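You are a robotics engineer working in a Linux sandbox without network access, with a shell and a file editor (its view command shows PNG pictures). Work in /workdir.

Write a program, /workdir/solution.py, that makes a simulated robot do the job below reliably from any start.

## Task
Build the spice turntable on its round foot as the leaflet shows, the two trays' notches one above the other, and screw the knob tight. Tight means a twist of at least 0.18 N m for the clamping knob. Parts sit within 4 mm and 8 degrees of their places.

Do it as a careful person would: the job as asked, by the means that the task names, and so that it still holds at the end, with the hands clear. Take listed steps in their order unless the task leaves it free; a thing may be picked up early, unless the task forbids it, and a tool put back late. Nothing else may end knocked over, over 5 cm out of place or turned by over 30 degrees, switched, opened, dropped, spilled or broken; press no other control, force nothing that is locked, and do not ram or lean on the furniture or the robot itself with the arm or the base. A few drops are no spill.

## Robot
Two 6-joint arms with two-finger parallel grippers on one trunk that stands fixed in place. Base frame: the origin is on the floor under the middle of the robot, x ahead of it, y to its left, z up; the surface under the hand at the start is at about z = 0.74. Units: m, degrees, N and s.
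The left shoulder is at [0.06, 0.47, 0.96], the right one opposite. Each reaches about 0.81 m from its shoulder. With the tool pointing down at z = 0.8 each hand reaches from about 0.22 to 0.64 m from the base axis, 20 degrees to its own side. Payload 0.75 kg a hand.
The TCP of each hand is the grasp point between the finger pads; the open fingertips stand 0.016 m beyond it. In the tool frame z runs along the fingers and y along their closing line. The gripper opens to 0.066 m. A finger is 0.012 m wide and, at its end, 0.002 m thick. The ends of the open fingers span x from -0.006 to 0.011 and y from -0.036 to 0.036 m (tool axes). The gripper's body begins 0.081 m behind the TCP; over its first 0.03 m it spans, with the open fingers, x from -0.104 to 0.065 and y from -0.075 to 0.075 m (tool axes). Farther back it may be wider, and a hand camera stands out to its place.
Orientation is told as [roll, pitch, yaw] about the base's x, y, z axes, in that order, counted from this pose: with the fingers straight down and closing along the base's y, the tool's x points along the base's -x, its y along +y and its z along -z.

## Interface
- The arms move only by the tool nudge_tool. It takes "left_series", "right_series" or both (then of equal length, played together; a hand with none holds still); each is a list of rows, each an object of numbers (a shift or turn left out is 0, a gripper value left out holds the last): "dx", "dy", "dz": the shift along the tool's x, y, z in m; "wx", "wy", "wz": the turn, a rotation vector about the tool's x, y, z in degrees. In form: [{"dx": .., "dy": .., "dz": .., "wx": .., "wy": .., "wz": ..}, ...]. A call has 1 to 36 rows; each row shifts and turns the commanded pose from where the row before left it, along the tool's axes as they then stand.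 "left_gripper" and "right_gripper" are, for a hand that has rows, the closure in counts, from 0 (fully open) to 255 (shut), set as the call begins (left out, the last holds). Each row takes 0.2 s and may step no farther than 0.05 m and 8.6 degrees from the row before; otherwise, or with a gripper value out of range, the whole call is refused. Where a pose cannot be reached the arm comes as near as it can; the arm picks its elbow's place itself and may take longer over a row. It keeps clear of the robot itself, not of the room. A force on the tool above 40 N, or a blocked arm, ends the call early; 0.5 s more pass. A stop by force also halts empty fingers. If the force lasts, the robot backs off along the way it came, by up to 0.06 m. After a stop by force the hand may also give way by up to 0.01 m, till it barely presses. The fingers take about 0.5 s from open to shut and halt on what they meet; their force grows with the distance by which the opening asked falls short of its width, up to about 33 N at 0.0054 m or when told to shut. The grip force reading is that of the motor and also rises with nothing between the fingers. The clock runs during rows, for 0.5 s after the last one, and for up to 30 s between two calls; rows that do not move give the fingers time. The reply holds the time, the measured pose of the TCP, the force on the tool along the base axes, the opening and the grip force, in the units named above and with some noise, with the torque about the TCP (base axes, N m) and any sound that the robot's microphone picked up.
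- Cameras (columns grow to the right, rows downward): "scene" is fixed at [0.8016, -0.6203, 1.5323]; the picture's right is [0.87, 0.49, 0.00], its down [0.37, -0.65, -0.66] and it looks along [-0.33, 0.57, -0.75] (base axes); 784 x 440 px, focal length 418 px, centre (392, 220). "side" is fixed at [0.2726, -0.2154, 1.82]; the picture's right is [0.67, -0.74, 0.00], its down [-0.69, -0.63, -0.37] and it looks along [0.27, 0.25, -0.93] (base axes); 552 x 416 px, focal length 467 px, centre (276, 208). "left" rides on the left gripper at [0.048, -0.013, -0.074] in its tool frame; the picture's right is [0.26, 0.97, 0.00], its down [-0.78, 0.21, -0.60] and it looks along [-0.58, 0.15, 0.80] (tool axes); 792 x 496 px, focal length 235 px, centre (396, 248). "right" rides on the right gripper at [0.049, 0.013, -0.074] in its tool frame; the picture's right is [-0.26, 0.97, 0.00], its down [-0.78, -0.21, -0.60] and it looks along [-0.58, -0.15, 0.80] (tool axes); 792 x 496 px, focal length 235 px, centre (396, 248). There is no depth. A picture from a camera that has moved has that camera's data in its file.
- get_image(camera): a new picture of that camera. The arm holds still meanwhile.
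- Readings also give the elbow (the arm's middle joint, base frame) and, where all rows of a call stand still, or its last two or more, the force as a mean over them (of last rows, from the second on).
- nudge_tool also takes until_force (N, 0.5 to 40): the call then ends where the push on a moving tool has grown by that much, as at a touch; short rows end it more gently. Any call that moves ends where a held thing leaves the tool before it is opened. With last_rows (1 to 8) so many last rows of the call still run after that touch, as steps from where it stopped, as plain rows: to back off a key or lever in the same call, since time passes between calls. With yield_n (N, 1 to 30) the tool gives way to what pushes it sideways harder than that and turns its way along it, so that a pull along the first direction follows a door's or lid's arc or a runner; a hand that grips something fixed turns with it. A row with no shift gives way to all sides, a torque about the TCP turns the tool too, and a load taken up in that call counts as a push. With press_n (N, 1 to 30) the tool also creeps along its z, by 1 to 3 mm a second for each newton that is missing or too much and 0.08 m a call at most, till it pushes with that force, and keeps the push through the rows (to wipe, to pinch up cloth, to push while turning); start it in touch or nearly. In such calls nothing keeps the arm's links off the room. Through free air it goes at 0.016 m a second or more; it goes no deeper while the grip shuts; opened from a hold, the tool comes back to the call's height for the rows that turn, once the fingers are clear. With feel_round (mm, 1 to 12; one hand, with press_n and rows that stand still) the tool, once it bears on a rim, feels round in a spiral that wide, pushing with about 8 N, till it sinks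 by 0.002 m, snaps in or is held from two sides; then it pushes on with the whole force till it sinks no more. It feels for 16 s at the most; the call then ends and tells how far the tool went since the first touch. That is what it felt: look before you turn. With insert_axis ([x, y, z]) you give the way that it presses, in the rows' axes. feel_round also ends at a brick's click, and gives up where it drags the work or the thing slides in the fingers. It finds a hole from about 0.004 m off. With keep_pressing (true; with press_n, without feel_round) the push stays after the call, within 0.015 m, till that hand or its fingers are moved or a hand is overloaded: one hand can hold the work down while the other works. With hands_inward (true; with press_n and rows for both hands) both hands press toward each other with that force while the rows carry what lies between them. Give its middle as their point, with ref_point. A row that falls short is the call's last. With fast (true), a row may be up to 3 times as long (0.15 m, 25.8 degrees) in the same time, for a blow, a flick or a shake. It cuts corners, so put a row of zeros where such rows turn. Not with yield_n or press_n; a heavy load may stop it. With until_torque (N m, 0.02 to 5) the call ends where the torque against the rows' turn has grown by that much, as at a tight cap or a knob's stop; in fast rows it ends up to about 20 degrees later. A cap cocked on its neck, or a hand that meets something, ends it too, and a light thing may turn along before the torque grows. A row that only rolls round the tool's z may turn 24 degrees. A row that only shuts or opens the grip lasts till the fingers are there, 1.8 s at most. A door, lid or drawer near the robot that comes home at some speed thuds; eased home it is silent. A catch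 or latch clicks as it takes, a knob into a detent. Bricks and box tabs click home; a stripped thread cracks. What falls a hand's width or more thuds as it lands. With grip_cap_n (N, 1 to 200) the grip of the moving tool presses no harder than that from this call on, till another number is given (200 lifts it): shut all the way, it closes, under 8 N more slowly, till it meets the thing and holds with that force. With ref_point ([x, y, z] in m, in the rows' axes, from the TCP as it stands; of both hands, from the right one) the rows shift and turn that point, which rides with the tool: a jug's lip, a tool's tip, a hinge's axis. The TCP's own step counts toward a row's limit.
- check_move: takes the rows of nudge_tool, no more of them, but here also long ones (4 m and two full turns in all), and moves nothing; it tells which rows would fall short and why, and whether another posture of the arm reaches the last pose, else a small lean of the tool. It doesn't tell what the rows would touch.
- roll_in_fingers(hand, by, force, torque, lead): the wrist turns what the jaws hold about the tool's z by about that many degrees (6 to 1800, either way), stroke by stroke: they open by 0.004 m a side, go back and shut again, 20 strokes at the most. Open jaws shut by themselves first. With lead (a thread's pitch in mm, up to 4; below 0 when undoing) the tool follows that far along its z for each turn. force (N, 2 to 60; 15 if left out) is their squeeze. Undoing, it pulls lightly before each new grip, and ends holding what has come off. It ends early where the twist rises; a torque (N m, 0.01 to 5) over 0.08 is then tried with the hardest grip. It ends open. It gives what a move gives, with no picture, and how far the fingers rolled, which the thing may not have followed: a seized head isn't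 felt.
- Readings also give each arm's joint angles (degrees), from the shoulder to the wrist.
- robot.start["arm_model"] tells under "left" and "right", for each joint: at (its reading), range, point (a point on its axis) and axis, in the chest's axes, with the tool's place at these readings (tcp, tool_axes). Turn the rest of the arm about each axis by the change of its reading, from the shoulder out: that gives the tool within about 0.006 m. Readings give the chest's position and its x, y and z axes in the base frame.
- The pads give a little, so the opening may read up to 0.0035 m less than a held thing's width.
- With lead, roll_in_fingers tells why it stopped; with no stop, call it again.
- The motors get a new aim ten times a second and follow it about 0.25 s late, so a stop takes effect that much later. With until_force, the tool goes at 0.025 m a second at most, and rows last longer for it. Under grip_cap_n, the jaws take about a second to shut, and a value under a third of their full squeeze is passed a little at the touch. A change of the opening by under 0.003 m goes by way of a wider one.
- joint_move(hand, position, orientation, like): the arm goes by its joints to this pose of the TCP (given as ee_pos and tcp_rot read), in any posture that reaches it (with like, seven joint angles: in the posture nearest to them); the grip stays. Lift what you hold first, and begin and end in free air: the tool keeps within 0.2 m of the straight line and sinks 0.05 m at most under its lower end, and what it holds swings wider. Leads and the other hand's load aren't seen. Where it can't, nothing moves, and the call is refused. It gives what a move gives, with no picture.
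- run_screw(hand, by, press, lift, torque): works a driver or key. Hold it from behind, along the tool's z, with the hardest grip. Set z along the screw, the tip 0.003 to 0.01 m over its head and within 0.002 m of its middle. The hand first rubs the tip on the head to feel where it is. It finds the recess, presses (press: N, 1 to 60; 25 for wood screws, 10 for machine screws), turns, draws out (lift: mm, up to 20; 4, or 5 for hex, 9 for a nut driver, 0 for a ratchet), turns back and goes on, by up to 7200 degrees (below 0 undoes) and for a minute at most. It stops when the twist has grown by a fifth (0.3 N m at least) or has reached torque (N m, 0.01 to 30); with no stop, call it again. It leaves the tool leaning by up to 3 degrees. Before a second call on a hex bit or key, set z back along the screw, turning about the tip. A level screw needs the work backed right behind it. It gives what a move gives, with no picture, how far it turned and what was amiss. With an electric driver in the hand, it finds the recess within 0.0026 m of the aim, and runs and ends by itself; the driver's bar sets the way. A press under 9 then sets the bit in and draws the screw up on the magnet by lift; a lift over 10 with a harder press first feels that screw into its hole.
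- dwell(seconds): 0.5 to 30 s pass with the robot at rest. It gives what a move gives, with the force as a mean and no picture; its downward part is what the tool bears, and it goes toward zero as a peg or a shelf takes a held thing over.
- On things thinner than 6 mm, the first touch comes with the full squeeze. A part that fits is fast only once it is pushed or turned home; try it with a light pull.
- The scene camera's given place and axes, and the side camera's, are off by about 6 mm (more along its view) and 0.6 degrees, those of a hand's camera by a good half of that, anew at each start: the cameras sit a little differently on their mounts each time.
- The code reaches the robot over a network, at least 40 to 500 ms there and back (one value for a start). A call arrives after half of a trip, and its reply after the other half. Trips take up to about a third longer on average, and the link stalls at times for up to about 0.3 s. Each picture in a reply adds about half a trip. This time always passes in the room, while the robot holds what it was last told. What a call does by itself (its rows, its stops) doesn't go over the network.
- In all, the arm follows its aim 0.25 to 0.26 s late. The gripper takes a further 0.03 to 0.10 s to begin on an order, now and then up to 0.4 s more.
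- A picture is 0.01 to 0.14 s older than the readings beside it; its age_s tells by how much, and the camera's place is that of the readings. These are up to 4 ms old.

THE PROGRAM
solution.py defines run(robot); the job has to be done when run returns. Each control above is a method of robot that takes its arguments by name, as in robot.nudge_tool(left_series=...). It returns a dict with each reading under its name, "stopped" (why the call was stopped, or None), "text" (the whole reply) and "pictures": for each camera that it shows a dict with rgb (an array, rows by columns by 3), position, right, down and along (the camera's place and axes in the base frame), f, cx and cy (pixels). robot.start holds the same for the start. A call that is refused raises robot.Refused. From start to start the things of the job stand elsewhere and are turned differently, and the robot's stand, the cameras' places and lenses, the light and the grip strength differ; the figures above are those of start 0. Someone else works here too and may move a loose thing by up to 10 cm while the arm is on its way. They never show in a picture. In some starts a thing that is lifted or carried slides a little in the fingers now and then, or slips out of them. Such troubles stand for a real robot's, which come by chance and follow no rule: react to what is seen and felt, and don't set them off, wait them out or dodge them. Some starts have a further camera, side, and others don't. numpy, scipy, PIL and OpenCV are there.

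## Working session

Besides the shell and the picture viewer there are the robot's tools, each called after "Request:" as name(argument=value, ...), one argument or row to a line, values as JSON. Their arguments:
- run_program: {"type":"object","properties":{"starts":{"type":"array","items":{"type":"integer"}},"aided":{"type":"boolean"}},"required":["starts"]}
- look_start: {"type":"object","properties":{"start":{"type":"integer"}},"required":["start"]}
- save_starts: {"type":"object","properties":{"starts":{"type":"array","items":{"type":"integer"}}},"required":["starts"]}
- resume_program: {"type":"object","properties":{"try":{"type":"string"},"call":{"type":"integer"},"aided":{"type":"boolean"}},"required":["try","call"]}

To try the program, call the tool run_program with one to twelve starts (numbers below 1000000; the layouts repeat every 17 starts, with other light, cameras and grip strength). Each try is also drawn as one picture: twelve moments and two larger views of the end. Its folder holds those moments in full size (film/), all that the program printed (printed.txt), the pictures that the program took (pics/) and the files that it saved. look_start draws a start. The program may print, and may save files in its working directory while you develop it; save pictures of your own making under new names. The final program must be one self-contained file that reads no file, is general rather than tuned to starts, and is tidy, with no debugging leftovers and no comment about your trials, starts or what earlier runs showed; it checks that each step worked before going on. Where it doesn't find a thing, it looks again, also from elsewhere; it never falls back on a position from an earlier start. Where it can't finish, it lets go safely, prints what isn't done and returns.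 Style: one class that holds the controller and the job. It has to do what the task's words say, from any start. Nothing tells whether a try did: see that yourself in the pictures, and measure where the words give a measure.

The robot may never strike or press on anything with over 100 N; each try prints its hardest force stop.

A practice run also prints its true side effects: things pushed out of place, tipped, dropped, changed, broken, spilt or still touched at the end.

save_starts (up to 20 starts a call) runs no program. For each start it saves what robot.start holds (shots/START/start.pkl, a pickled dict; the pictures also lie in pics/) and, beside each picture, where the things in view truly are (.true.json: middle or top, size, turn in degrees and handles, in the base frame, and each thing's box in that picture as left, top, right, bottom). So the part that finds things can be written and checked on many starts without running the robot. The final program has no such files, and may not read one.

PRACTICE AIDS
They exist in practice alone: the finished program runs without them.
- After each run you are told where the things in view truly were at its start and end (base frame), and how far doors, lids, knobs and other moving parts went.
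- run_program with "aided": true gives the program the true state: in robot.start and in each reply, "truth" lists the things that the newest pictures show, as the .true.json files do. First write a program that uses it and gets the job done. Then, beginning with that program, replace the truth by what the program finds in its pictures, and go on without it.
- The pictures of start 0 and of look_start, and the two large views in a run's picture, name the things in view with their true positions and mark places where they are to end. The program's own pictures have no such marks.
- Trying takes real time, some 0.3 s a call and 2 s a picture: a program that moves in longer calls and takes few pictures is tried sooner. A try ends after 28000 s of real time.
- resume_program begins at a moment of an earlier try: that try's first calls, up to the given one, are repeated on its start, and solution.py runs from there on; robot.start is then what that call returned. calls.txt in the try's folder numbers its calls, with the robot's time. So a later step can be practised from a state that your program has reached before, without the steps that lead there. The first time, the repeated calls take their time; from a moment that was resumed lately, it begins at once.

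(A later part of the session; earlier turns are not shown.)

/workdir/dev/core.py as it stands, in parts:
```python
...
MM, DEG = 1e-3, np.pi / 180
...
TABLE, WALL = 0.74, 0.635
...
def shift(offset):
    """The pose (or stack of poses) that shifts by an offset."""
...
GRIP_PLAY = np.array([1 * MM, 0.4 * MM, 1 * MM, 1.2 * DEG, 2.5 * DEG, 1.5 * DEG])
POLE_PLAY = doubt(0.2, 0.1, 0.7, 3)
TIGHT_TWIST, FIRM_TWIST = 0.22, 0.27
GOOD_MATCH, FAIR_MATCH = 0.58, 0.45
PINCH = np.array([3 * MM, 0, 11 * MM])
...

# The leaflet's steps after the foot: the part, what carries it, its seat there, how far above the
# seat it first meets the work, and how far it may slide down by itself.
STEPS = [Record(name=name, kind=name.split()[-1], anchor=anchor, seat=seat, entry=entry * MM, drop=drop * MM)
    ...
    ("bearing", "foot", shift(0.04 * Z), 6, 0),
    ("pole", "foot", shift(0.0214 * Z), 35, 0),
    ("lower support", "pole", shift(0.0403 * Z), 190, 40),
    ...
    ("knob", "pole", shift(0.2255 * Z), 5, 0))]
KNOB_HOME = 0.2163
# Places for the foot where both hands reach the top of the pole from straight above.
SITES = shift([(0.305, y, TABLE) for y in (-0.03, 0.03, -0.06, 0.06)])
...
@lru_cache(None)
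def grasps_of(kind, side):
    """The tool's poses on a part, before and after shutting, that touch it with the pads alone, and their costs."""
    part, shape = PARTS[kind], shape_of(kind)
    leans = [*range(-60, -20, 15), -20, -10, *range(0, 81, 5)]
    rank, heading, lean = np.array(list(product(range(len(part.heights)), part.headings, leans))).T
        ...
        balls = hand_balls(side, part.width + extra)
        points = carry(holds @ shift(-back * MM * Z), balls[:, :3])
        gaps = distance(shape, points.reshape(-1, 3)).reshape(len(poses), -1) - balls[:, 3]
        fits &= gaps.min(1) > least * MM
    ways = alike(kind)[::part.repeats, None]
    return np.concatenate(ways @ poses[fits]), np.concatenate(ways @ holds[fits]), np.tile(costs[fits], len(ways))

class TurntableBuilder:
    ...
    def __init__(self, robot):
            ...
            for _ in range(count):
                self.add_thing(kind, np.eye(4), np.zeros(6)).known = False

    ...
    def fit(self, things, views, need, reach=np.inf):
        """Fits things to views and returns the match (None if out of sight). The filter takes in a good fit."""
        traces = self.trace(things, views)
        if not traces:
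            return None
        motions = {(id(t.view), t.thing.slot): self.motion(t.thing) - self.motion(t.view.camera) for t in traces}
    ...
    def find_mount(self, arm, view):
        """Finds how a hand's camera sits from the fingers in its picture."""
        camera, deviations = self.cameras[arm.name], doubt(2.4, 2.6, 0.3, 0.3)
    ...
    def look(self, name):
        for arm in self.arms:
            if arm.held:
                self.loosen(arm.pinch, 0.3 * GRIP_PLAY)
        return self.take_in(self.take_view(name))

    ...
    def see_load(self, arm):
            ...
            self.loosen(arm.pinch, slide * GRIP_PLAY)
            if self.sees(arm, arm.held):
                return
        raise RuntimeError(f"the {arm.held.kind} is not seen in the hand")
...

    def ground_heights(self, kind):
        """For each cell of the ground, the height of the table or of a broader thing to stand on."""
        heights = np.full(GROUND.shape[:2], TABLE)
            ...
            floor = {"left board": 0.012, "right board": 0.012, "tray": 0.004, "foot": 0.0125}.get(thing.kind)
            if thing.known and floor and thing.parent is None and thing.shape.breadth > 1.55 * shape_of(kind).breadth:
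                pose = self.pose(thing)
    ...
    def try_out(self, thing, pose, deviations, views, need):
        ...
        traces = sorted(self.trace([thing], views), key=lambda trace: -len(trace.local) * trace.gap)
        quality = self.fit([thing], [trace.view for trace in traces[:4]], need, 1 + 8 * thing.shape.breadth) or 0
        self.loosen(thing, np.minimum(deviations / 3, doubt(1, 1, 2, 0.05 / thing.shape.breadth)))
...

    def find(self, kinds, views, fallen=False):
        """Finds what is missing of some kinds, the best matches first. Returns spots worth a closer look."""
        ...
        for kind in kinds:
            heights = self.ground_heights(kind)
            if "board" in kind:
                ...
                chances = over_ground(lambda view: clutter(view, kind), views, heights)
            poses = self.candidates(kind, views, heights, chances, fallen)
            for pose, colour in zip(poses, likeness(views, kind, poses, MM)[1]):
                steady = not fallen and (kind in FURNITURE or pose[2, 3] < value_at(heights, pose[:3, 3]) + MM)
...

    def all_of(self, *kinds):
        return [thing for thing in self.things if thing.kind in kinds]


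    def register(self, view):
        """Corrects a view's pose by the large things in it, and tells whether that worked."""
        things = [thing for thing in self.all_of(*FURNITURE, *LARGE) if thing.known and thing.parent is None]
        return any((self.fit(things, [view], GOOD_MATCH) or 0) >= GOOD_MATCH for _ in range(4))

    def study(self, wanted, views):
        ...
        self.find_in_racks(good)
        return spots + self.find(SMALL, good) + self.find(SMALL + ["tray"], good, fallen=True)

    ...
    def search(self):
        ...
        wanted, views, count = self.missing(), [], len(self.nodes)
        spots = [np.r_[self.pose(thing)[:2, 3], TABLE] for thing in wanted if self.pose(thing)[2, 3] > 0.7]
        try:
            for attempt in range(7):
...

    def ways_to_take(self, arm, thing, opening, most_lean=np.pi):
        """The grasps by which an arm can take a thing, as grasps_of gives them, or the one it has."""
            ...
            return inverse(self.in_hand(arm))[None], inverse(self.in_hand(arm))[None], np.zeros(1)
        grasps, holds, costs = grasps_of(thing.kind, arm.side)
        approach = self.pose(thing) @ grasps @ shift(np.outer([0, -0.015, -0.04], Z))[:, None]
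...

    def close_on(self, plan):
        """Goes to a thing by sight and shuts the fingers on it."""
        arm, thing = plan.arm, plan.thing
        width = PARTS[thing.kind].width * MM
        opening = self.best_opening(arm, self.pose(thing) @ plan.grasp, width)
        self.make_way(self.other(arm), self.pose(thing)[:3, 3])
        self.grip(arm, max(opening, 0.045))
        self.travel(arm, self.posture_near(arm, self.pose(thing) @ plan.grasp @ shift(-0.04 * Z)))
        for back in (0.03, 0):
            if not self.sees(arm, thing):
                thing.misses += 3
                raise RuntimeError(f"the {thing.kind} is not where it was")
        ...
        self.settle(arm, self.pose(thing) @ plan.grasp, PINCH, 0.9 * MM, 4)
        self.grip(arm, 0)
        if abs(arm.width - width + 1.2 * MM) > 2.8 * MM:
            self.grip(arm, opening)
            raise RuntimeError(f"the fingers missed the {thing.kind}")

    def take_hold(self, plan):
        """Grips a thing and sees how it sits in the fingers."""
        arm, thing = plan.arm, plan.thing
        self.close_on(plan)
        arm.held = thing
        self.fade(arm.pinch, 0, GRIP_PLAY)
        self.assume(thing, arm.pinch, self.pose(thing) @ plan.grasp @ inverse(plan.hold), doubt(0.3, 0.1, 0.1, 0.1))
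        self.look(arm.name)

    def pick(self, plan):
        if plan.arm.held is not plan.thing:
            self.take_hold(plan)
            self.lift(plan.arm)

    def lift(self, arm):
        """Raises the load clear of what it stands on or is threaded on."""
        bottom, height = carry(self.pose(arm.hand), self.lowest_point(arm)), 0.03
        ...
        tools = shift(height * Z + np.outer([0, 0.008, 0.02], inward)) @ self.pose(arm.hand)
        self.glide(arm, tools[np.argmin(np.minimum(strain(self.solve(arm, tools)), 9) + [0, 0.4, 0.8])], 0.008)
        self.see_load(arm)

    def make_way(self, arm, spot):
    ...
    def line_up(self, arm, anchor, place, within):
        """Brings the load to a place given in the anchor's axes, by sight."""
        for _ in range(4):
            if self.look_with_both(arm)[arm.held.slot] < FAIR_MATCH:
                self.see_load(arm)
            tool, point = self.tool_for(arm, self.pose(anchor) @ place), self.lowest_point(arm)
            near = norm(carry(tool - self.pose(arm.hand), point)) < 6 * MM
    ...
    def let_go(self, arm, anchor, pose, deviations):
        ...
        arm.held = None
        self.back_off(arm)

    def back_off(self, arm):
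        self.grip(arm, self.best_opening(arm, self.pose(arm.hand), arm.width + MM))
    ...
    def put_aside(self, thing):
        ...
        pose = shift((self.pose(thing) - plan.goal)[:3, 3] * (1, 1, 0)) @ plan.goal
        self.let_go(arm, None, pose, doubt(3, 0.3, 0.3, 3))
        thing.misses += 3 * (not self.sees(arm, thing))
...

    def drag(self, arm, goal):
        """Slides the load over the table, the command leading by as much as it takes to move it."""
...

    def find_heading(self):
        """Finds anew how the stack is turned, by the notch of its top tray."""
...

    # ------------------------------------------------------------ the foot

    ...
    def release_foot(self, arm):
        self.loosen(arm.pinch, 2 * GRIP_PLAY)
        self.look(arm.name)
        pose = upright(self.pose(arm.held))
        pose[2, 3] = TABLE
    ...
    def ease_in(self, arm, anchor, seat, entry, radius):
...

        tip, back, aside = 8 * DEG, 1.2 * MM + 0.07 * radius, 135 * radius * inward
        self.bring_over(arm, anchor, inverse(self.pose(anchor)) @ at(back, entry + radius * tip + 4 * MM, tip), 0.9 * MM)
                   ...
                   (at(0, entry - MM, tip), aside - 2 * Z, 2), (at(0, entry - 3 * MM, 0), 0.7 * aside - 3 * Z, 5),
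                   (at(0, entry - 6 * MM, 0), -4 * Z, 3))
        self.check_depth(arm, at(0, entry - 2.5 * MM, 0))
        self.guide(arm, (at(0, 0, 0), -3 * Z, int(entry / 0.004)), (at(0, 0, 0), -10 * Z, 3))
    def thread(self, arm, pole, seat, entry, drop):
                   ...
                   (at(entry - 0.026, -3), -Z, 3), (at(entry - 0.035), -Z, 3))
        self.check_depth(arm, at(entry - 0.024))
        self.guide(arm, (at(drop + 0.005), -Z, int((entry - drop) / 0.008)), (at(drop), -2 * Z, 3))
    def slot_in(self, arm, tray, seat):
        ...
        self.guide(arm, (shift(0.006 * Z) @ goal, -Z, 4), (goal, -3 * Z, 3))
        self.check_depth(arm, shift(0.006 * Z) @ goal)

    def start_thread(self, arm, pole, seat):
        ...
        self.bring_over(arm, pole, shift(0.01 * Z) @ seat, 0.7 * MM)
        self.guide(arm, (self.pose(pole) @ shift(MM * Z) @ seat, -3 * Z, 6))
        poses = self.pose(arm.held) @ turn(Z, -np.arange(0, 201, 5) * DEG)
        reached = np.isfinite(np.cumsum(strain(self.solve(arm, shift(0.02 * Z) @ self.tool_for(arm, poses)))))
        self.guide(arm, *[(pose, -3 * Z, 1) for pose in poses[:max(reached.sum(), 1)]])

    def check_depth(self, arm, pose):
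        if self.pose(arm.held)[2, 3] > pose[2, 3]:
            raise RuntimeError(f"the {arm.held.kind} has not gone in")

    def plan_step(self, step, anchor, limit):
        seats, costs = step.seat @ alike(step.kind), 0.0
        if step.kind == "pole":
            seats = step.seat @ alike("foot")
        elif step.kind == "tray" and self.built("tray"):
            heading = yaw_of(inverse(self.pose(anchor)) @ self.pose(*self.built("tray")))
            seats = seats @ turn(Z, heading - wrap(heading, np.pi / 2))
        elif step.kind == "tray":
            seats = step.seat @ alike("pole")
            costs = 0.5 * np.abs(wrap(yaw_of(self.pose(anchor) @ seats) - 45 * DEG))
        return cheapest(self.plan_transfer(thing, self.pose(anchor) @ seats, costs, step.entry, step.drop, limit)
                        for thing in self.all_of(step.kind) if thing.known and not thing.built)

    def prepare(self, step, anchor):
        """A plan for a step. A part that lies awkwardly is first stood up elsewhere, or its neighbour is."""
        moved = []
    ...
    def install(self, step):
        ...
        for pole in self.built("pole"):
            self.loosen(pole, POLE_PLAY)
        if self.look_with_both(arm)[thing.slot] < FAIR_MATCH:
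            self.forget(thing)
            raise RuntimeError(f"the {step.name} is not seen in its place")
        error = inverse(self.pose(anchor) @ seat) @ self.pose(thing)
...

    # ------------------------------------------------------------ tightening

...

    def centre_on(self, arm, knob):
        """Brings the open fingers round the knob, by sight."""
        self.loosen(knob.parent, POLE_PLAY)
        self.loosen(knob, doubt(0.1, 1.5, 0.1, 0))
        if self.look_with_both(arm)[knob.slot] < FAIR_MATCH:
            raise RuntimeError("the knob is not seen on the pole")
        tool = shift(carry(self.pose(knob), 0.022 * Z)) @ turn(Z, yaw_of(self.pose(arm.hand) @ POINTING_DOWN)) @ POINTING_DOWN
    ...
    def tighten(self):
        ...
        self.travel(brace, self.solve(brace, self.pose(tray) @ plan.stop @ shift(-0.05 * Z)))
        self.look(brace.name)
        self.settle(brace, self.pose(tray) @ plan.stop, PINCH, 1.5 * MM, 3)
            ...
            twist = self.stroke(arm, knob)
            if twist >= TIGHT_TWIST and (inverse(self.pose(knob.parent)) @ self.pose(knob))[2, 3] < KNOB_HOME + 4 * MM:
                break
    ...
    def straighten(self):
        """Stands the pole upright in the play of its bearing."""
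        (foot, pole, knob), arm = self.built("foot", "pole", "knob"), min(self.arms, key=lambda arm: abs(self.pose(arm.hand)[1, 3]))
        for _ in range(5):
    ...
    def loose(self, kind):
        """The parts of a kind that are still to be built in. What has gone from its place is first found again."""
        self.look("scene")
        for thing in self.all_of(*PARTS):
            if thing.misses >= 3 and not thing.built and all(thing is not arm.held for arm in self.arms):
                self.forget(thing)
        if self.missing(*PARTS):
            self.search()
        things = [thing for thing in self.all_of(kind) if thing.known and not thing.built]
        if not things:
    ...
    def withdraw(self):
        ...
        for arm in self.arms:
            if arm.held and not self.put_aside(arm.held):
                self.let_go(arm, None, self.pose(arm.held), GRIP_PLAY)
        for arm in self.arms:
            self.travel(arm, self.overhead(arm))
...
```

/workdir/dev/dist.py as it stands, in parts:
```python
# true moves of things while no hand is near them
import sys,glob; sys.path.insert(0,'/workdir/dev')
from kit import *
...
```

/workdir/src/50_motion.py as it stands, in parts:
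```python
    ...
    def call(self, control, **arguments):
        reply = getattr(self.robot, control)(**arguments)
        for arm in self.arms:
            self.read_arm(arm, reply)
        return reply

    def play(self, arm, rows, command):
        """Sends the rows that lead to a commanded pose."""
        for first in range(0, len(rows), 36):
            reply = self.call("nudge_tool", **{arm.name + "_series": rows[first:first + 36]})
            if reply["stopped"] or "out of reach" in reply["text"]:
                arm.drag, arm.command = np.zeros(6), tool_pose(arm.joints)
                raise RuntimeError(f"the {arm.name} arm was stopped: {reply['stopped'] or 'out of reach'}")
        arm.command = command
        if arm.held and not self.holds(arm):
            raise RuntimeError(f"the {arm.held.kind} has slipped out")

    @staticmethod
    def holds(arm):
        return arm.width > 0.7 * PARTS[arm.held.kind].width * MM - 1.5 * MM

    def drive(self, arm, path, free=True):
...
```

```bash
cd /workdir && for r in 21 34 22; do grep -E "push [lr] ([3-9]|[1-9][0-9]) |# take|## seat|TROUBLE" runs/033_start$r/out.txt | sed 's/  */ /g; s/\[ /[/g; s/ \]/]/g; s/^\[[0-9]* [0-9]*s\] //; s/ by .*err//; s/ w [0-9.]*$//; s/ cost [0-9.]*//; s/\(drop [0-9.]*\) .*/\1/; s/## seat.*/OK/; s/### TROUBLE \([^[]*\).*/TROUBLE \1/; s/push [lr] //' | awk '/# take/{printf "\n"} {printf "%s | ",$0}' | grep -v "take foot" | cut -c8-210; done
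```

```text
support left lean 30 drop 0.0 | 5 [-0.2 -1. 2.8] 0.3 F [-2.5 2.2 7.1] | 
bearing right lean 20 drop 0.0 | 5 [0.2 1.1 2.4] 0.4 F [-3.8 -3.6 9.5] | 
bearing right lean 10 drop 0.0 | 17 [1.3 2.1 4.8] 0.5 F [-2.3 -4.3 2.1] | 4 [3.9 7.3 11.9] 1.9 F [1.9 1.7 9.5] | OK | 
pole right lean 40 drop 0.0 | 17 [-0.5 -0. 2.2] 0.4 F [0.4 -0.2 -0.5] | 11 [1.3 5.6 14.5] 2.0 F [1.8 0.2 10.] | OK | 
support left lean 50 drop 0.0 | 14 [-0.2 0.7 -1.3] 0.3 F [2.7 -2.9 -2.2] | 26 [-0.9 -1.8 3.2] 0.4 F [-0.5 0.3 1.3] | OK | 
tray left lean 40 drop 0.01 | 14 [0.5 -0.3 2.2] 0.3 F [3.1 -3.6 -2.] | 22 [-0.4 -1.6 8.5] 0.8 F [0.7 -1.1 -0.2] | OK | 
divider right lean 25 drop 0.0 | 7 [0.7 1.2 4.7] 0.6 F [-0.9 -2.1 6.] | OK | 
divider right lean 25 drop 0.0 | 7 [-0. 1.7 4.7] 0.8 F [0. -0.5 4.5] | OK | 
tube left lean 30 drop 0.0 | 14 [-0.6 0.8 1.9] 0.4 F [1.6 -0.6 1.3] | 20 [-0.3 -0. 5.8] 0.7 F [0.2 -1.7 -0.2] | OK | 
support left lean 30 drop 0.0 | 14 [0.6 -0.7 1.2] 0.5 F [2.1 -3.2 0.8] | 13 [1.5 -2.4 4.2] 0.4 F [1.2 0. 5.] | OK | 
tray right lean 30 drop 0.0 | 14 [0. -0.2 -1.5] 0.3 F [0.9 3.5 -1.3] | 9 [-0.1 -0.6 3.] 0.4 F [0.8 2. 1.5] | OK | 
divider left lean 35 drop 0.0 | 7 [0.5 -1.3 4.5] 0.9 F [1.1 -2.2 5.8] | OK | 
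divider left lean 25 drop 0.0 | 7 [1. -2.8 7.] 1.1 F [1.6 -3.8 8.2] | OK | 
collar right lean 20 drop 0.0 | 14 [3. 1.8 15.] 2.3 F [-1.6 -1.3 10.7] | TROUBLE the collar has not gone in  | 14 [1.1 1.4 5.2] 0.7 F [-2.5 -3.1 3.9] | 5 [0.6 0.6 1.6] 0.5 F [-0.3 -0.4 1.] | OK | TROUBLE
collar right lean 20 drop 0.0 | 14 [-0.4 -0.8 1.5] 0.2 F [-0.2 0.2 1.3] | 6 [0.9 0.3 2.6] 0.7 F [0.2 0.7 3.] | OK | 
knob right lean 5 drop 0.0 | 6 [0.7 -0.1 3.3] 0.3 F [0.6 2. 9.] | 41 [-0.3 2.6 3.1] 0.6 F [-1.1 -4.7 0.] | OK | 

pole left lean 35 drop 0.0 | 5 [0.9 1.1 2.4] 0.5 F [-1.9 -0.5 9.5] | 
bearing left lean 15 drop 0.0 | 5 [0.1 1.4 2.] 0.3 F [-0.2 -0.7 3.9] | 
bearing left lean 10 drop 0.0 | 17 [1.3 -3.2 4.6] 0.8 F [-1. 3.8 3.4] | 4 [4.2 -8. 12.3] 2.2 F [2.8 -3.4 11.3] | OK | 
pole left lean 35 drop 0.0 | 17 [-0.1 -1.2 2.1] 0.6 F [0.6 -0.6 0.2] | 11 [2.6 -5.8 15.3] 2.2 F [-0.7 -1.1 10.6] | OK | 
support right lean 50 drop 0.0 | 14 [-0.6 -0. 2.3] 0.5 F [-1.8 -2.1 -0.1] | 26 [1.1 0.6 4.9] 0.5 F [0.3 1. 1.5] | OK | 
tray left lean 30 drop 0.02 | 14 [0. -0.3 1.2] 0.4 F [-1.2 5.1 -2.7] | 21 [0.9 0.4 2.1] 0.3 F [0.7 -0.3 -1.1] | OK | 
divider left lean 25 drop 0.0 | 7 [0.8 -0.7 4.5] 0.6 F [0.2 2.3 7.] | OK | 
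divider right lean 25 drop 0.0 | 7 [0.5 1.2 5.1] 0.6 F [0.2 -0.6 3.4] | OK | 
tube left lean 30 drop 0.0 | 14 [-0.6 1.1 -1.6] 0.3 F [2. -3. -0.7] | 20 [-0.7 0.4 3.4] 0.5 F [0.7 -0.7 0.7] | OK | 
support left lean 30 drop 0.0 | 14 [0.1 1.5 1.3] 0.2 F [3. -2.7 0.5] | 13 [0.7 -0.4 3.4] 0.6 F [-0.8 0.4 2.8] | OK | 
tray right lean 25 drop 0.0 | 14 [0.2 0.3 0.8] 0.1 F [0.4 -0.2 -1.3] | 9 [0.3 0.8 3.4] 0.6 F [1.3 2.3 3.4] | OK | 
divider left lean 15 drop 0.0 | 7 [0.9 -0.1 4.2] 0.4 F [1.4 1. 5.2] | OK | 
divider right lean 35 drop 0.0 | 7 [-2. 2.1 3.6] 0.6 F [1.7 3.9 8.] | OK | 
collar left lean 20 drop 0.0 | 14 [-0.3 1.3 2.7] 0.6 F [2.5 -3.2 -0.4] | 6 [0.1 0.8 3.7] 0.8 F [0.2 0. 1.2] | OK | 
knob right lean 10 drop 0.0 | 6 [0. 0.1 10.] 1.2 F [1.1 4.5 4.3] | 20 [-0.1 0.7 5.3] 0.6 F [-1.7 -6.3 -2.7] | TROUBLE the knob is not seen in its place  | 
knob right lean -10 drop 0.0 | 6 [1.1 0.6 4.3] 0.7 F [2.1 5.1 5.1] | 6 [-0.2 1.4 4.5] 0.9 F [2.1 3.5 5.2] | OK | 

support right lean 30 drop 0.0 | 5 [0.1 1.3 1.9] 0.3 F [2.1 -0.3 2.6] | 
bearing left lean 10 drop 0.0 | 17 [0.8 -3. 5.1] 0.9 F [-0.4 1.1 2.4] | 4 [3.3 -7.4 12.4] 2.2 F [0.6 -2.1 10.2] | OK | 
pole right lean 35 drop 0.0 | 17 [-1.1 -0.8 7.8] 0.7 F [-1.2 -3. 5.] | 11 [-3.4 19.3 43.9] 5.5 F [-0.8 3.2 20.1] | TROUBLE the pole is not seen in its place  | 
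pole left lean 55 drop 0.0 | 17 [-0.3 -0. 0.1] 0.2 F [0.8 0. -0.6] | 11 [1.7 -5.6 16.] 2.2 F [0. -0.3 12.6] | OK | 
support right lean 50 drop 0.0 | 14 [-0.4 1.1 0.1] 0.3 F [-3.1 -2.4 0.3] | 26 [1.8 1.8 4.] 0.7 F [-0.5 -2.4 4.8] | OK | 
tray left lean 30 drop 0.02 | 14 [-0.5 -0.9 -0.1] 0.2 F [3.4 -5. -1.1] | 21 [-0.7 0.5 6.1] 0.6 F [0.5 -1.4 -0.8] | OK | 
divider right lean 25 drop 0.0 | 7 [0.3 1.5 7.5] 1.0 F [-0.8 0.8 1.1] | OK | 
divider right lean 25 drop 0.0 | 7 [1.9 0.4 3.2] 0.3 F [0.5 0.7 1.1] | OK | 
tube left lean 30 drop 0.0 | 14 [5.8 5.2 11.] 1.4 F [0.6 6. 6.5] | 20 [10.5 10.9 1.9] 1.1 F [1.5 11. 6.9] | TROUBLE the tube is not seen in its place  | TROUBLE no tube is found  | TROUBLE no tube is fou
```

```bash
cd /workdir && cat dev/ed.py && cat dev/mock.py && cp -r src /tmp/src_033 && cat > src/45_look.py <<'E'

    def find_mount(self, arm, view):
        """Finds how a hand's camera sits from the fingers in its picture."""
        camera, deviations = self.cameras[arm.name], doubt(2.4, 2.6, 0.3, 0.3)
        for need, ahead in product((0.62, 0.55, 0.5), (0, 4, -4, 8, -8, 12, -12, 16, -16)):
            self.fade(camera, 0, deviations)
            self.errors[camera.slot] = shift(ahead * MM * Z)
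            self.aim_views([view])
            if self.fit(arm.fingers, [view], need) >= need:
                self.loosen(camera, doubt(0.3, 0.3, 0.2, 0.2))
                self.fit(arm.fingers, [view], need)
                return True
        self.fade(camera, 0, deviations)
        return False

    def follow(self, things, views, node, slacks):
        """Fits things that ride on a node, giving it ever more slack till they match well. Returns the match."""
        start, best, need = (self.errors, self.covariance), None, FAIR_MATCH
        for slack in slacks:
            self.errors, self.covariance = start[0].copy(), start[1].copy()
            self.aim_views(views)
            self.loosen(node, slack)
            quality = self.fit(things, views, need)
            if best is None or quality >= need:
                best, need = (quality, self.errors, self.covariance), max(GOOD_MATCH, quality + 0.1)
            if quality >= SURE_MATCH:
                break
        quality, self.errors, self.covariance = best
        self.aim_views(views)
        return quality

    def look(self, name):
        """A view, corrected by the things that stand free in it. Counts which of them fail to show."""
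        view = self.take_view(name)
        traces = self.trace([thing for thing in self.all_of(*INVENTORY) if thing.known and not thing.parent], [view])
        for trace in traces:
            trace.length = len(trace.local) * trace.gap
            trace.spread = np.sqrt(np.diag(self.covariance)[self.span(trace.thing)][:3].sum())
        for trace in sorted(traces, key=lambda trace: -trace.length / (trace.spread + 2 * MM)):
            thing, plain = trace.thing, trace.length > 170 + 3000 * trace.thing.shape.breadth
            quality = self.follow([thing], [view], thing, np.outer(range(1 + plain), TABLE_PLAY))
            thing.misses = (thing.misses + (quality < 0.3 and trace.length > 100)) * (quality < FAIR_MATCH)
        return view

    def shows(self, things, views):
        return self.match(self.trace(things, views)) >= FAIR_MATCH

    def follow_load(self, arm, views):
        return self.follow([arm.held], views, arm.pinch, np.outer((1.5, 4, 8), GRIP_PLAY)) >= FAIR_MATCH

    def stack(self):
        """The parts that are in their places on the foot."""
        return [thing for thing in self.built(*PARTS) if thing.parent]

    def find_heading(self, pole, views):
        """Finds anew how the stack is turned on its bearing."""
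        home = self.pose(pole.parent) @ POLE_SEAT @ turn(Z, yaw_of(inverse(self.pose(pole.parent)) @ self.pose(pole)))

        def rate(angle, need=np.inf):
            self.assume(pole, pole.parent, home @ turn(Z, angle * DEG), doubt(0.7, 0.5, 1.5, 6))
            return self.fit(self.stack(), views, need) - 0.03 * abs(np.sign(angle))

        rate(max(range(-45, 315 if self.built("tray") else 45, 15), key=rate), FAIR_MATCH)

    def watch(self, afresh=False):
        """Looks with both hands at the stack, at what lies loose on it and at the loads. Returns the views."""
        views = [self.look(arm.name) for arm in self.arms]
        for pole in self.built("pole"):
            for thing in self.stack():
                if thing is not pole:
                    self.fade(thing, 0.8, SEAT_PLAY * (2.5 if thing.kind == "divider" else 1))
            if self.follow(self.stack(), views, pole, np.outer((1, 3), POLE_PLAY)) < GOOD_MATCH or afresh:
                self.find_heading(pole, views)
        for thing in self.things:
            if thing.known and not thing.built and thing.parent in self.things:
                self.follow([thing], views, thing, [SEAT_PLAY, doubt(2, 8, 5, 5), doubt(2, 30, 5, 10)])
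        for arm in self.arms:
            if arm.held:
                self.follow_load(arm, views)
        return views

    def sees(self, arm, thing):
        """Tells whether a thing shows at or near its place, and corrects that place."""
        if not thing.parent:
            views = [self.look(arm.name)]
            return self.follow([thing], views, thing, np.outer((0.3, 1.5), TABLE_PLAY)) >= FAIR_MATCH
        if thing is arm.held and self.follow_load(arm, [self.look(arm.name)]):
            return True
        return self.shows(self.stack() if thing.built else [thing], self.watch())

    def forget(self, thing):
        self.assume(thing, None, self.pose(thing), np.zeros(6))
        thing.known, thing.misses = False, 3
E
cat > /tmp/e.py <<'E'
import sys; sys.path.insert(0,'/workdir/dev')
from ed import sub
S='/workdir/src/'
sub(S+'35_tables.py',
'POLE_PLAY = doubt(0.2, 0.1, 0.7, 3)','POLE_PLAY, SEAT_PLAY, TABLE_PLAY = doubt(0.2, 0.1, 0.7, 3), doubt(0.3, 0.6, 0.6, 1.5), doubt(3, 0.3, 0.3, 3)',
'GOOD_MATCH, FAIR_MATCH = 0.58, 0.45','SURE_MATCH, GOOD_MATCH, FAIR_MATCH = 0.7, 0.58, 0.45',
'''
# The leaflet's steps after''','''# Grips for parts that lie flat or upside down, with the poses in the part's axes that they are counted from.
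SPARE_GRIPS = {
    "divider": Record(width=38, heights=[4.5, 5.5], headings=(0, 180), lean=15,
                      frames=np.concatenate(shift([[(x, 0, 0.019)] for x in (-0.029, 0.029)]) @ turn(X, [np.pi / 2, -np.pi / 2]))),
    "support": Record(width=48, heights=[-17], headings=range(5, 360, 10), lean=15, frames=turn(X, [np.pi])),
    "knob": Record(width=41, heights=[-14], headings=range(0, 360, 15), lean=15, frames=turn(X, [np.pi])),
}

POLE_SEAT, KNOB_HOME = shift(0.0214 * Z), 0.2163
# The leaflet's steps after''',
'("pole", "foot", shift(0.0214 * Z), 35, 0)','("pole", "foot", POLE_SEAT, 35, 0)',
'''KNOB_HOME = 0.2163
# Places''','# Places',
'def grasps_of(kind, side):','def grasps_of(kind, side, spare):',
'''    part, shape = PARTS[kind], shape_of(kind)
    leans''','''    part, shape = (SPARE_GRIPS if spare else PARTS)[kind], shape_of(kind)
    frames = (part.frames if spare else alike(kind)[::part.repeats])[:, None]
    leans''',
'points = carry(holds @ shift(-back * MM * Z), balls[:, :3])','points = carry(frames[0] @ holds @ shift(-back * MM * Z), balls[:, :3])',
'''    ways = alike(kind)[::part.repeats, None]
    return np.concatenate(ways @ poses[fits]), np.concatenate(ways @ holds[fits]), np.tile(costs[fits], len(ways))''',
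'''    return np.concatenate(frames @ poses[fits]), np.concatenate(frames @ holds[fits]), np.tile(costs[fits], len(frames))''')
sub(S+'40_filter.py',
'self.add_thing(kind, np.eye(4), np.zeros(6)).known = False','self.forget(self.add_thing(kind, np.eye(4), np.zeros(6)))',
'''returns the match (None if out of sight). The filter''','returns the match. The filter',
'''        if not traces:
            return None''','''        if not traces:
            return 0.0''')
sub(S+'47_find.py',
'''    def ground_heights(self, kind):
        """For each cell of the ground, the height of the table or of a broader thing to stand on."""''',
'''    def ground_heights(self, kind, shelf):
        """For each cell of the ground, the height of the table, of a broader thing on it, or of a tray in the stack."""''',
'''            if thing.known and floor and thing.parent is None and thing.shape.breadth > 1.55 * shape_of(kind).breadth:''',
'''            broader = thing.shape.breadth > 1.55 * shape_of(kind).breadth
            if thing.known and floor and broader and (thing is shelf or not thing.parent):''',
'need, 1 + 8 * thing.shape.breadth) or 0','need, 1 + 8 * thing.shape.breadth)',
'def find(self, kinds, views, fallen=False):','def find(self, kinds, views, fallen=False, shelf=None):',
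'heights = self.ground_heights(kind)','heights = self.ground_heights(kind, shelf)',
'''            poses = self.candidates(kind, views, heights, chances, fallen)
''','''            if shelf:
                chances *= heights > self.pose(shelf)[2, 3]
            poses = np.array([*self.candidates(kind, views, heights, chances, fallen), *self.last_poses(kind) * (not fallen)])
''',
'''    def all_of(self, *kinds):
        return [thing for thing in self.things if thing.kind in kinds]

''','''    def all_of(self, *kinds):
        return [thing for thing in self.things if thing.kind in kinds]

    def last_poses(self, *kinds):
        """Where missing things were last seen, if they ever were."""
        return [self.pose(thing) for thing in self.missing(*kinds) if self.pose(thing)[2, 3] > 0]
''',
'any((self.fit(things, [view], GOOD_MATCH) or 0) >= GOOD_MATCH for','any(self.fit(things, [view], GOOD_MATCH) >= GOOD_MATCH for',
'''        return spots + self.find(SMALL, good) + self.find(SMALL + ["tray"], good, fallen=True)''',
'''        spots += self.find(SMALL, good) + self.find(SMALL + ["tray"], good, fallen=True)
        return spots + [spot for tray in self.built("tray") for spot in self.find(SMALL, good, fallen=True, shelf=tray)]''',
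'''        spots = [np.r_[self.pose(thing)[:2, 3], TABLE] for thing in wanted if self.pose(thing)[2, 3] > 0.7]
''','''        spots = [np.r_[pose[:2, 3], TABLE] for pose in self.last_poses(*PARTS)]
        for thing in wanted:
            thing.misses = 0
''')
sub(S+'50_motion.py',
'''        if arm.held and not self.holds(arm):
            raise RuntimeError(f"the {arm.held.kind} has slipped out")

    @staticmethod
    def holds(arm):
        return arm.width > 0.7 * PARTS[arm.held.kind].width * MM - 1.5 * MM
''','''        if arm.held and arm.width < arm.least_width:
            raise RuntimeError(f"the {arm.held.kind} has slipped out")
''')
sub(S+'60_handling.py',
'''    def ways_to_take(self, arm, thing, opening, most_lean=np.pi):''','''    def ways_to_take(self, arm, thing, opening, most_lean=np.pi, spare=False):''',
'grasps_of(thing.kind, arm.side)','grasps_of(thing.kind, arm.side, spare)',
'''    def close_on(self, plan):
        """Goes to a thing by sight and shuts the fingers on it."""
        arm, thing = plan.arm, plan.thing
        width = PARTS[thing.kind].width * MM
''','''    def close_on(self, plan, spare=False):
        """Goes to a thing by sight and shuts the fingers on it."""
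        arm, thing = plan.arm, plan.thing
        width = (SPARE_GRIPS if spare else PARTS)[thing.kind].width * MM
''',
'''        self.make_way(self.other(arm), self.pose(thing)[:3, 3])
        self.grip(arm, max''','''        if self.other(arm).held is not thing:
            self.make_way(self.other(arm), self.pose(thing)[:3, 3])
        self.grip(arm, max''',
'''        self.grip(arm, 0)
        if abs(arm.width - width + 1.2 * MM) > 2.8 * MM:
            self.grip(arm, opening)
            raise RuntimeError(f"the fingers missed the {thing.kind}")

    def take_hold(self, plan):
        """Grips a thing and sees how it sits in the fingers."""
        arm, thing = plan.arm, plan.thing
        self.close_on(plan)
        arm.held = thing
''','''        if spare:
            self.glide(arm, shift(-3 * MM * Z) @ self.pose(thing) @ plan.grasp, free=False)
        self.grip(arm, 0)
        if abs(arm.width - width + 1.2 * MM) > 2.8 * MM:
            self.grip(arm, opening)
            raise RuntimeError(f"the fingers missed the {thing.kind}")

    def take_hold(self, plan, spare=False):
        arm, thing = plan.arm, plan.thing
        self.close_on(plan, spare)
        arm.held, arm.least_width = thing, 0.7 * arm.width - 0.6 * MM
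''',
''' inverse(plan.hold), doubt(0.3, 0.1, 0.1, 0.1))
        self.look(arm.name)

    def pick(self, plan):
        if plan.arm.held is not plan.thing:
            self.take_hold(plan)
            self.lift(plan.arm)
''',''' inverse(plan.hold), doubt(0.3, 0.1, 0.1, 0.1))

    def pick(self, plan, spare=False):
        if plan.arm.held is not plan.thing:
            self.take_hold(plan, spare)
            if not self.lift(plan.arm):
                raise RuntimeError(f"the {plan.thing.kind} is not seen in the hand")
''',
'"""Raises the load clear of what it stands on or is threaded on."""','"""Raises the load clear of what it stands on or is threaded on. Tells whether it then shows in the hand."""',
''' + [0, 0.4, 0.8])], 0.008)
        self.see_load(arm)''',''' + [0, 0.4, 0.8])], 0.008)
        return self.sees(arm, arm.held)''',
'''        for _ in range(4):
            if self.look_with_both(arm)[arm.held.slot] < FAIR_MATCH:
                self.see_load(arm)
''','''        for attempt in range(4):
            # Without a tray, little shows how the stack is turned.
            views = self.watch(afresh=attempt == 0 and not self.built("tray"))
            if not self.shows([arm.held], views) or not self.shows(self.built(*PARTS), views):
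                raise RuntimeError(f"the {arm.held.kind} is not seen over the stack")
''',
'''        self.see_load(arm)
        self.settle(arm, self.tool_for(arm, shift(0.008''','''        self.sees(arm, thing)
        self.settle(arm, self.tool_for(arm, shift(0.008''',
'self.let_go(arm, None, pose, doubt(3, 0.3, 0.3, 3))','self.let_go(arm, None, pose, TABLE_PLAY)',
'''    def drag(self, arm, goal):''','''    def plan_hand_over(self, giver, thing):
        """The easiest two grasps and meeting place for passing a fallen part to the other hand, or None."""
        taker, widths = self.other(giver), [grips[thing.kind].width for grips in (SPARE_GRIPS, PARTS)]
        ways = [self.ways_to_take(giver, thing, (widths[0] + 9) * MM, spare=True), grasps_of(thing.kind, taker.side, False)]
        if ways[0] is None:
            return None
        places = shift(self.random.uniform((0.35, -0.12, 0.88), (0.55, 0.12, 1.1), (2500, 3)))
        places = places @ turn(Rotation.random(len(places), self.random).as_rotvec())
        sides = []
        for arm, width, (grasps, _, costs), count in zip((giver, taker), widths, ways, (16, 48)):
            best = np.argsort(costs + self.random.uniform(0, 0.7, len(costs)))[:count]
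            strains = strain(joints_for(inverse(arm.shoulder) @ places @ grasps[best, None]))
            balls = hand_balls(arm.side, width + 16)
            sides.append(Record(arm=arm, opening=(width + 16) * MM, grasps=grasps[best], costs=costs[best, None] + 2 * strains,
                                centres=carry(grasps[best], balls[:, :3]), radii=balls[:, 3] * 1.5))
        give, take = sides
        apart = [[np.min(norm(mine[:, None] - theirs, axis=2) - give.radii[:, None] - take.radii)
                  for theirs in take.centres] for mine in give.centres]
        costs = give.costs[:, None] + take.costs + self.crowding(np.array(apart) - 7 * MM)[..., None] + 3 * places[:, 2, 3]
        for *grasps, place in zip(*np.unravel_index(np.argsort(costs, axis=None)[:3000:5], costs.shape)):
            give.grasp, take.grasp = give.grasps[grasps[0]], take.grasps[grasps[1]]
            tools = [places[place] @ side.grasp @ shift(np.outer([0, -0.05], Z)) for side in sides]
            if all(self.room(side.arm, tool, side.opening, thing).min() > 0.014
                   and strain(self.solve(side.arm, tool)).max() < 1.2 for side, tool in zip(sides, tools)):
                give.thing, give.hold, take.thing, take.hold = thing, give.grasp, thing, take.grasp
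                return Record(cost=costs[(*grasps, place)], give=give, take=take, place=places[place])
        return None

    def hand_over(self, thing):
        """Takes up a fallen part and passes it to the other hand the right way up. Tells whether there was a way."""
        plan = cheapest(self.plan_hand_over(arm, thing) for arm in self.arms if thing.kind in SPARE_GRIPS)
        if plan is None:
            return False
        giver = plan.give.arm
        self.pick(plan.give, spare=True)
        self.travel(plan.take.arm, self.overhead(plan.take.arm))
        self.travel(giver, self.solve(giver, self.tool_for(giver, plan.place)))
        self.relax(giver)
        self.take_hold(plan.take)
        giver.held = None
        self.back_off(giver)
        self.make_way(giver, plan.place[:3, 3])
        self.sees(plan.take.arm, thing)
        return True

    def drag(self, arm, goal):''')
sub(S+'70_stack.py',
'''        self.back_off(arm)
        self.look_with_both(arm)
''','''        self.back_off(arm)
        self.watch()
''',
open(S+'70_stack.py').read().split('    def find_heading(self):')[1].split('    # ------------------------------------------------------------ the foot')[0],'',
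'    def find_heading(self):','',
'''        self.loosen(arm.pinch, 2 * GRIP_PLAY)
        self.look(arm.name)
''','''        self.sees(arm, arm.held)
''',
'''        tip, back, aside = 8 * DEG, 1.2 * MM + 0.07 * radius, 135 * radius * inward''','''        tip, back, aside = 8 * DEG, 2.8 * MM, 135 * radius * inward''',
'''(at(0, entry - 6 * MM, 0), -4 * Z, 3))
        self.check_depth(arm, at(0, entry - 2.5 * MM, 0))''','''(at(0, entry - 0.01, 0), -Z, 3))
        self.check_depth(arm, at(0, max(entry - 6 * MM, entry / 2), 0))''',
'self.check_depth(arm, at(entry - 0.024))','self.check_depth(arm, at(max(entry - 0.028, 5 * MM)))',
'''        self.check_depth(arm, shift(0.006 * Z) @ goal)
''','',
'''@ seat, -3 * Z, 6))
''','''@ seat, -3 * Z, 6))
''',
'''        self.guide(arm, *[(pose, -3 * Z, 1) for pose in poses[:max(reached.sum(), 1)]])

    def check_depth(self, arm, pose):
        if self.pose(arm.held)[2, 3] > pose[2, 3]:
            raise RuntimeError(f"the {arm.held.kind} has not gone in")

    def plan_step(self, step, anchor, limit):
        seats, costs = step.seat @ alike(step.kind), 0.0
        if step.kind == "pole":
            seats = step.seat @ alike("foot")
        elif step.kind == "tray" and self.built("tray"):
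            heading = yaw_of(inverse(self.pose(anchor)) @ self.pose(*self.built("tray")))
            seats = seats @ turn(Z, heading - wrap(heading, np.pi / 2))
        elif step.kind == "tray":
            seats = step.seat @ alike("pole")
            costs = 0.5 * np.abs(wrap(yaw_of(self.pose(anchor) @ seats) - 45 * DEG))
        return cheapest(self.plan_transfer(thing, self.pose(anchor) @ seats, costs, step.entry, step.drop, limit)
''','''        self.guide(arm, *[(pose, -3 * Z, 1) for pose in poses[:max(reached.sum(), 1)]])

    def check_depth(self, arm, pose):
        """Raises unless the load has come down as far as a pose, and not beside it."""
        miss = carry(self.pose(arm.hand) - self.tool_for(arm, pose), self.lowest_point(arm))
        if miss[2] > 0 or norm(miss[:2]) > 6 * MM:
            raise RuntimeError(f"the {arm.held.kind} has not gone in")

    def goals(self, step, anchor):
        """The poses in which a step's part is in its place."""
        ways = alike({"pole": "foot", "tray": "pole"}.get(step.kind, step.kind))
        if step.kind == "tray" and self.built("tray"):
            heading = yaw_of(inverse(self.pose(anchor)) @ self.pose(*self.built("tray")))
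            ways = turn(Z, [heading - wrap(heading, np.pi / 2)])
        return self.pose(anchor) @ step.seat @ ways

    def plan_step(self, step, anchor, limit):
        goals = self.goals(step, anchor)
        costs = 0.5 * np.abs(wrap(yaw_of(goals) - 45 * DEG)) * (step.name == "lower tray")
        return cheapest(self.plan_transfer(thing, goals, costs, step.entry, step.drop, limit)
''',
open(S+'70_stack.py').read().split('    def prepare(self, step, anchor):')[1].split('    # ------------------------------------------------------------ tightening')[0],'''
        """A plan for a step. A part that lies awkwardly is first stood up or handed over, or its neighbour is moved."""
        tried, easy = [], 4 if step.kind in ("tray", "divider") else np.inf
        while True:
            things = self.loose(step.kind)
            plan = self.turn_to_suit(partial(self.plan_step, step, anchor), easy)
            if plan and (plan.cost < 6 or easy < np.inf):
                return plan
            remedies = [(self.put_aside, thing) for thing in things]
            if not plan:
                remedies += [(self.hand_over, thing) for thing in things]
                remedies += [(self.put_aside, other) for other, thing in product(self.all_of(*SMALL[1:]), things)
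                             if other.known and not other.built and norm((self.pose(other) - self.pose(thing))[:2, 3]) < 0.15]
            for remedy, thing in remedies:
                if (remedy, thing) not in tried and remedy(thing):
                    tried.append((remedy, thing))
                    break
            else:
                if not plan:
                    raise RuntimeError(f"there is no way to take the {step.name}")
                return plan

    def insert(self, step, anchor, plan, seat):
        """Brings the load into its place, and makes sure of that while still holding it."""
        arm = plan.arm
        if step.anchor == "foot":
            self.ease_in(arm, anchor, seat, step.entry, 0.022 if step.kind == "bearing" else 0.01)
        elif step.anchor == "tray":
            self.slot_in(arm, anchor, seat)
        elif step.kind == "knob":
            self.start_thread(arm, anchor, seat)
        else:
            self.thread(arm, anchor, seat, step.entry, plan.drop)
        self.guide(arm, (self.pose(plan.thing), -Z, 2))
        self.watch()
        self.check_depth(arm, shift((plan.drop + 3 * MM + min(step.entry / 8, 7 * MM)) * Z) @ self.pose(anchor) @ seat)

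    def sits(self, step, anchor):
        """Tells whether a part has been seen in a step's place, and counts it as built in if so."""
        for thing in self.all_of(step.kind):
            goals = self.goals(step, anchor)
            errors = inverse(goals) @ self.pose(thing)
            k = norm(to_twist(errors)[:, 3:], axis=1).argmin()
            middle = thing.shape.middle
            if (thing.known and not thing.built and all(thing is not arm.held for arm in self.arms)
                    and norm(errors[k, :3, 3] if step.kind == "pole" else carry(errors[k], middle) - middle) < 3 * MM
                    and tilt_of(errors[k]) < 7 * DEG and abs(yaw_of(errors[k])) < 30 * DEG):
                self.assume(thing, anchor, self.pose(thing) if step.kind == "pole" else goals[k], SEAT_PLAY)
                thing.built = True
                return True
        return False

    def install(self, step):
        """Does one step of the leaflet, and sees that the part sits."""
        anchor = self.built(step.anchor)[-1]
        self.loose(step.kind)
        if self.sits(step, anchor):
            return
        plan = self.prepare(step, anchor)
        arm, thing, seat = plan.arm, plan.thing, inverse(self.pose(anchor)) @ plan.goal
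        self.pick(plan)
        try:
            self.insert(step, anchor, plan, seat)
        except RuntimeError:
            # What slips out right over its place may well land in it.
            if arm.width > arm.least_width or norm((self.pose(thing) - plan.goal)[:2, 3]) > 0.02:
                raise
        self.let_go(arm, anchor, self.pose(anchor) @ seat, doubt(0.8, 2.5 + 0.2 * plan.drop / MM, 1.5, 3))
        if not self.sees(arm, thing):
            self.forget(thing)
        if not self.sits(step, anchor):
            raise RuntimeError(f"the {step.name} is not seen in its place")

''',
'''        self.loosen(knob.parent, POLE_PLAY)
        self.loosen(knob, doubt(0.1, 1.5, 0.1, 0))
        if self.look_with_both(arm)[knob.slot] < FAIR_MATCH:
''','''        self.assume(knob, knob.parent, self.pose(knob.parent) @ shift(self.height_on_pole(knob) * Z), doubt(0.3, 2, 0.6, 0))
        if not self.shows([knob], self.watch()):
''',
'''    def centre_on(self, arm, knob):''','''    def height_on_pole(self, thing):
        return (inverse(self.pose(thing.parent)) @ self.pose(thing))[2, 3]

    def centre_on(self, arm, knob):''',
'(inverse(self.pose(knob.parent)) @ self.pose(knob))[2, 3] < KNOB_HOME','self.height_on_pole(knob) < KNOB_HOME',
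'self.look(brace.name)','self.watch()',
'''            self.loosen(pole, POLE_PLAY)
            for name in self.cameras:
                self.look(name)
''','''            self.watch()
''',
'''                self.loosen(pole, POLE_PLAY)
                self.look_with_both(arm)
''','''                self.watch()
''',
'(foot, pole, knob), arm = self.built("foot", "pole", "knob")','(foot, knob), arm = self.built("foot", "knob")')
sub(S+'80_job.py',
'''        self.look("scene")
        for thing in self.all_of(*PARTS):
            if thing.misses >= 3 and not thing.built and all(thing is not arm.held for arm in self.arms):
                self.forget(thing)
        if self.missing(*PARTS):
            self.search()
''','''        gone = [thing for thing in self.all_of(*PARTS)
                if thing.misses >= 3 and thing not in self.stack() + [arm.held for arm in self.arms]]
        for thing in gone:
            self.forget(thing)
        if gone or self.missing(kind, "foot"):
            self.search()
''',
'''        for arm in self.arms:
            if arm.held and not self.holds(arm):
                self.forget(arm.held)
                arm.held = None
            self.relax(arm)
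            if arm.held and arm.held.kind == "foot":
                self.release_foot(arm)
            elif arm.held:
                self.lift(arm)
            elif self.clearance(arm, arm.joints[None])[0] < 0.02:
                self.back_off(arm)
        for pole in self.built("pole"):
            self.loosen(pole, 3 * POLE_PLAY)
        self.find_heading()
''','''        for arm in sorted(self.arms, key=lambda arm: bool(arm.held)):
            if arm.held and arm.width < arm.least_width:
                self.forget(arm.held)
                arm.held = None
            self.relax(arm)
            if not arm.held:
                if self.clearance(arm, arm.joints[None])[0] < 0.02:
                    self.back_off(arm)
            elif arm.held.kind == "foot":
                self.release_foot(arm)
            elif not self.lift(arm):
                self.empty(arm)

    def empty(self, arm):
        """Sets the load down, or lets it go low over the table where it cannot be stood up."""
        if not self.put_aside(arm.held):
            thing = arm.held
            postures = self.solve(arm, np.array([self.over(arm, (x, y * arm.side, TABLE + z)) for z, x, y
                                                 in product(np.arange(0.03, 0.3, 0.015), (0.3, 0.36), np.arange(0.2, 0.5, 0.05))]))
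            self.travel(arm, postures[np.argmax(np.isfinite(strain(postures)) & (self.clearance(arm, postures) > 0.008))])
            self.let_go(arm, None, self.pose(thing), GRIP_PLAY)
            self.forget(thing)
''',
'''            if arm.held and not self.put_aside(arm.held):
                self.let_go(arm, None, self.pose(arm.held), GRIP_PLAY)
''','''            if arm.held:
                self.empty(arm)
''')
E
python3 /tmp/e.py && ./build.sh && grep -n "see_load\|look_with_both\|take_in\|self.holds\|note_" dev/core.py
```

```text
def sub(p,*pairs):
    p='/workdir/'+p; s=open(p).read()
    for a,b in zip(pairs[::2],pairs[1::2]):
        assert s.count(a)==1,(s.count(a),a)
        s=s.replace(a,b)
    open(p,'w').write(s)
from kit import *
from f1 import truths
from tools_truth import truth
import traceback
class Mock(TurntableBuilder):
    n=0; target=0.041
    def setj(s,a,q):
        a.joints=np.array(q)
        for l,st in zip(a.links,joint_steps(a.joints)): l.step=st
    def drive(s,a,path,free=True): s.n+=1; a.push=np.zeros(3); s.setj(a,path[-1])
    def guide(s,a,*st): super().guide(a,*[(p,0*Z,n) for p,_,n in st])
    def roll(s,a,g):
        s.n+=1; s.setj(a,a.joints+np.eye(6)[5]*g); a.twist=.4*(a.width<.045)
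        k=s.built('knob')[0]; k.step[2,3]=KNOB_HOME
    def grip(s,a,o): s.n+=1; a.width=max(o,s.target) if not getattr(s,'bracing',0) or a is not s.bracing else o
    def close_on(s,p):
        s.target=PARTS[p.thing.kind].width*MM-.0003; g=p.grasp
        print(f"{p.thing.kind[:3]}{p.arm.name[0].upper()}{p.cost:.1f}/{round(float(np.arctan2(-g[2,0],abs(g[2,2]))/DEG))}",end=' '); super().close_on(p)
    def look(s,name): s.n+=1; return Record(matches={t.slot:1 for t in s.things})
    def find_heading(s): pass
    def search(s): raise RuntimeError('search')
    def calibrate(s):
        for a in s.arms: s.setj(a,s.overhead(a))
    def spin(s,p,a): print(f'SPIN{a/DEG:.0f}:',end=''); super().spin(p,a)
    def put_aside(s,t): print('ASIDE:',end=''); return super().put_aside(t)
    def plan_site(s,f):
        p=super().plan_site(f); print(p and (round(float(p.goal[1,3]),2),[t.kind for t in p.clear]),end=' '); return p
    def route(s,a,g,margin=.025):
        w=super().route(a,g,margin)
        if w is None: print('\n  noway',margin,np.round(a.joints/DEG),np.round(g/DEG),np.round(s.clearance(a,np.linspace(a.joints,g,12))*1e3),s.pose(s.other(a).hand)[:3,3])
        return w
    def tighten(s): p=s.plan_brace(np.inf); print('brace',p and (p.arm.name,round(p.cost,1)),end=' '); s.bracing=p and p.arm; super().tighten(); s.bracing=None
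    def note_trouble(s,e):
        print('\n  TROUBLE',e,[f.name for f in traceback.extract_tb(e.__traceback__)][1:]); s.tr=getattr(s,'tr',0)+1
        if s.tr>0: raise KeyError
    def note_done(s,n):
        if time.time()-s.t>15: print(f'({time.time()-s.t:.0f}s)',end=' ')
        s.t=time.time(); sys.stdout.flush()
def make(s):
    r=start_of(s); r.Refused=ValueError; b=Mock(r); b.t=time.time()
    T=truths(Replay(f'032_start{s}/')) if os.path.exists(f'/workdir/runs/032_start{s}') else truth(s)
    for t in T:
        k=kind_of(t); P=true_pose(t)
        if t['tilt']: P=shift(t['centre'])@turn(Z,t['yaw']*DEG)@turn(X,t['tilt']*DEG)@shift(-shape_of(k).middle)
        b.assume(b.missing(k)[0],None,P,np.zeros(6))
    b.assume(b.missing('leaflet')[0],None,shift(b.pose(b.all_of('right board')[0])[:3,3]+(.18,.284,0)),np.zeros(6))
    return b
if __name__=='__main__':
  for s in map(int,sys.argv[1:]):
    print('==',s,end=' '); t=time.time(); b=make(s)
    try: b.run()
    except KeyError: pass
    print('| calls',b.n,round(time.time()-t),'s')Traceback (most recent call last):
  File "/tmp/e.py", line 4, in <module>
    sub(S+'35_tables.py',
    ~~~^^^^^^^^^^^^^^^^^^
    'POLE_PLAY = doubt(0.2, 0.1, 0.7, 3)','POLE_PLAY, SEAT_PLAY, TABLE_PLAY = doubt(0.2, 0.1, 0.7, 3), doubt(0.3, 0.6, 0.6, 1.5), doubt(3, 0.3, 0.3, 3)',
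    ^^^^^^^^^^^^^^^^^^^^^^^^^^^^^^^^^^^^^^^^^^^^^^^^^^^^^^^^^^^^^^^^^^^^^^^^^^^^^^^^^^^^^^^^^^^^^^^^^^^^^^^^^^^^^^^^^^^^^^^^^^^^^^^^^^^^^^^^^^^^^^^^^^^^^
    ...<22 lines>...
        return np.concatenate(ways @ poses[fits]), np.concatenate(ways @ holds[fits]), np.tile(costs[fits], len(ways))''',
        ^^^^^^^^^^^^^^^^^^^^^^^^^^^^^^^^^^^^^^^^^^^^^^^^^^^^^^^^^^^^^^^^^^^^^^^^^^^^^^^^^^^^^^^^^^^^^^^^^^^^^^^^^^^^^^^^^^
    '''    return np.concatenate(frames @ poses[fits]), np.concatenate(frames @ holds[fits]), np.tile(costs[fits], len(frames))''')
    ^^^^^^^^^^^^^^^^^^^^^^^^^^^^^^^^^^^^^^^^^^^^^^^^^^^^^^^^^^^^^^^^^^^^^^^^^^^^^^^^^^^^^^^^^^^^^^^^^^^^^^^^^^^^^^^^^^^^^^^^^^^^^^^
  File "/workdir/dev/ed.py", line 2, in sub
    p='/workdir/'+p; s=open(p).read()
                       ~~~~^^^
FileNotFoundError: [Errno 2] No such file or directory: '/workdir//workdir/src/35_tables.py'
```

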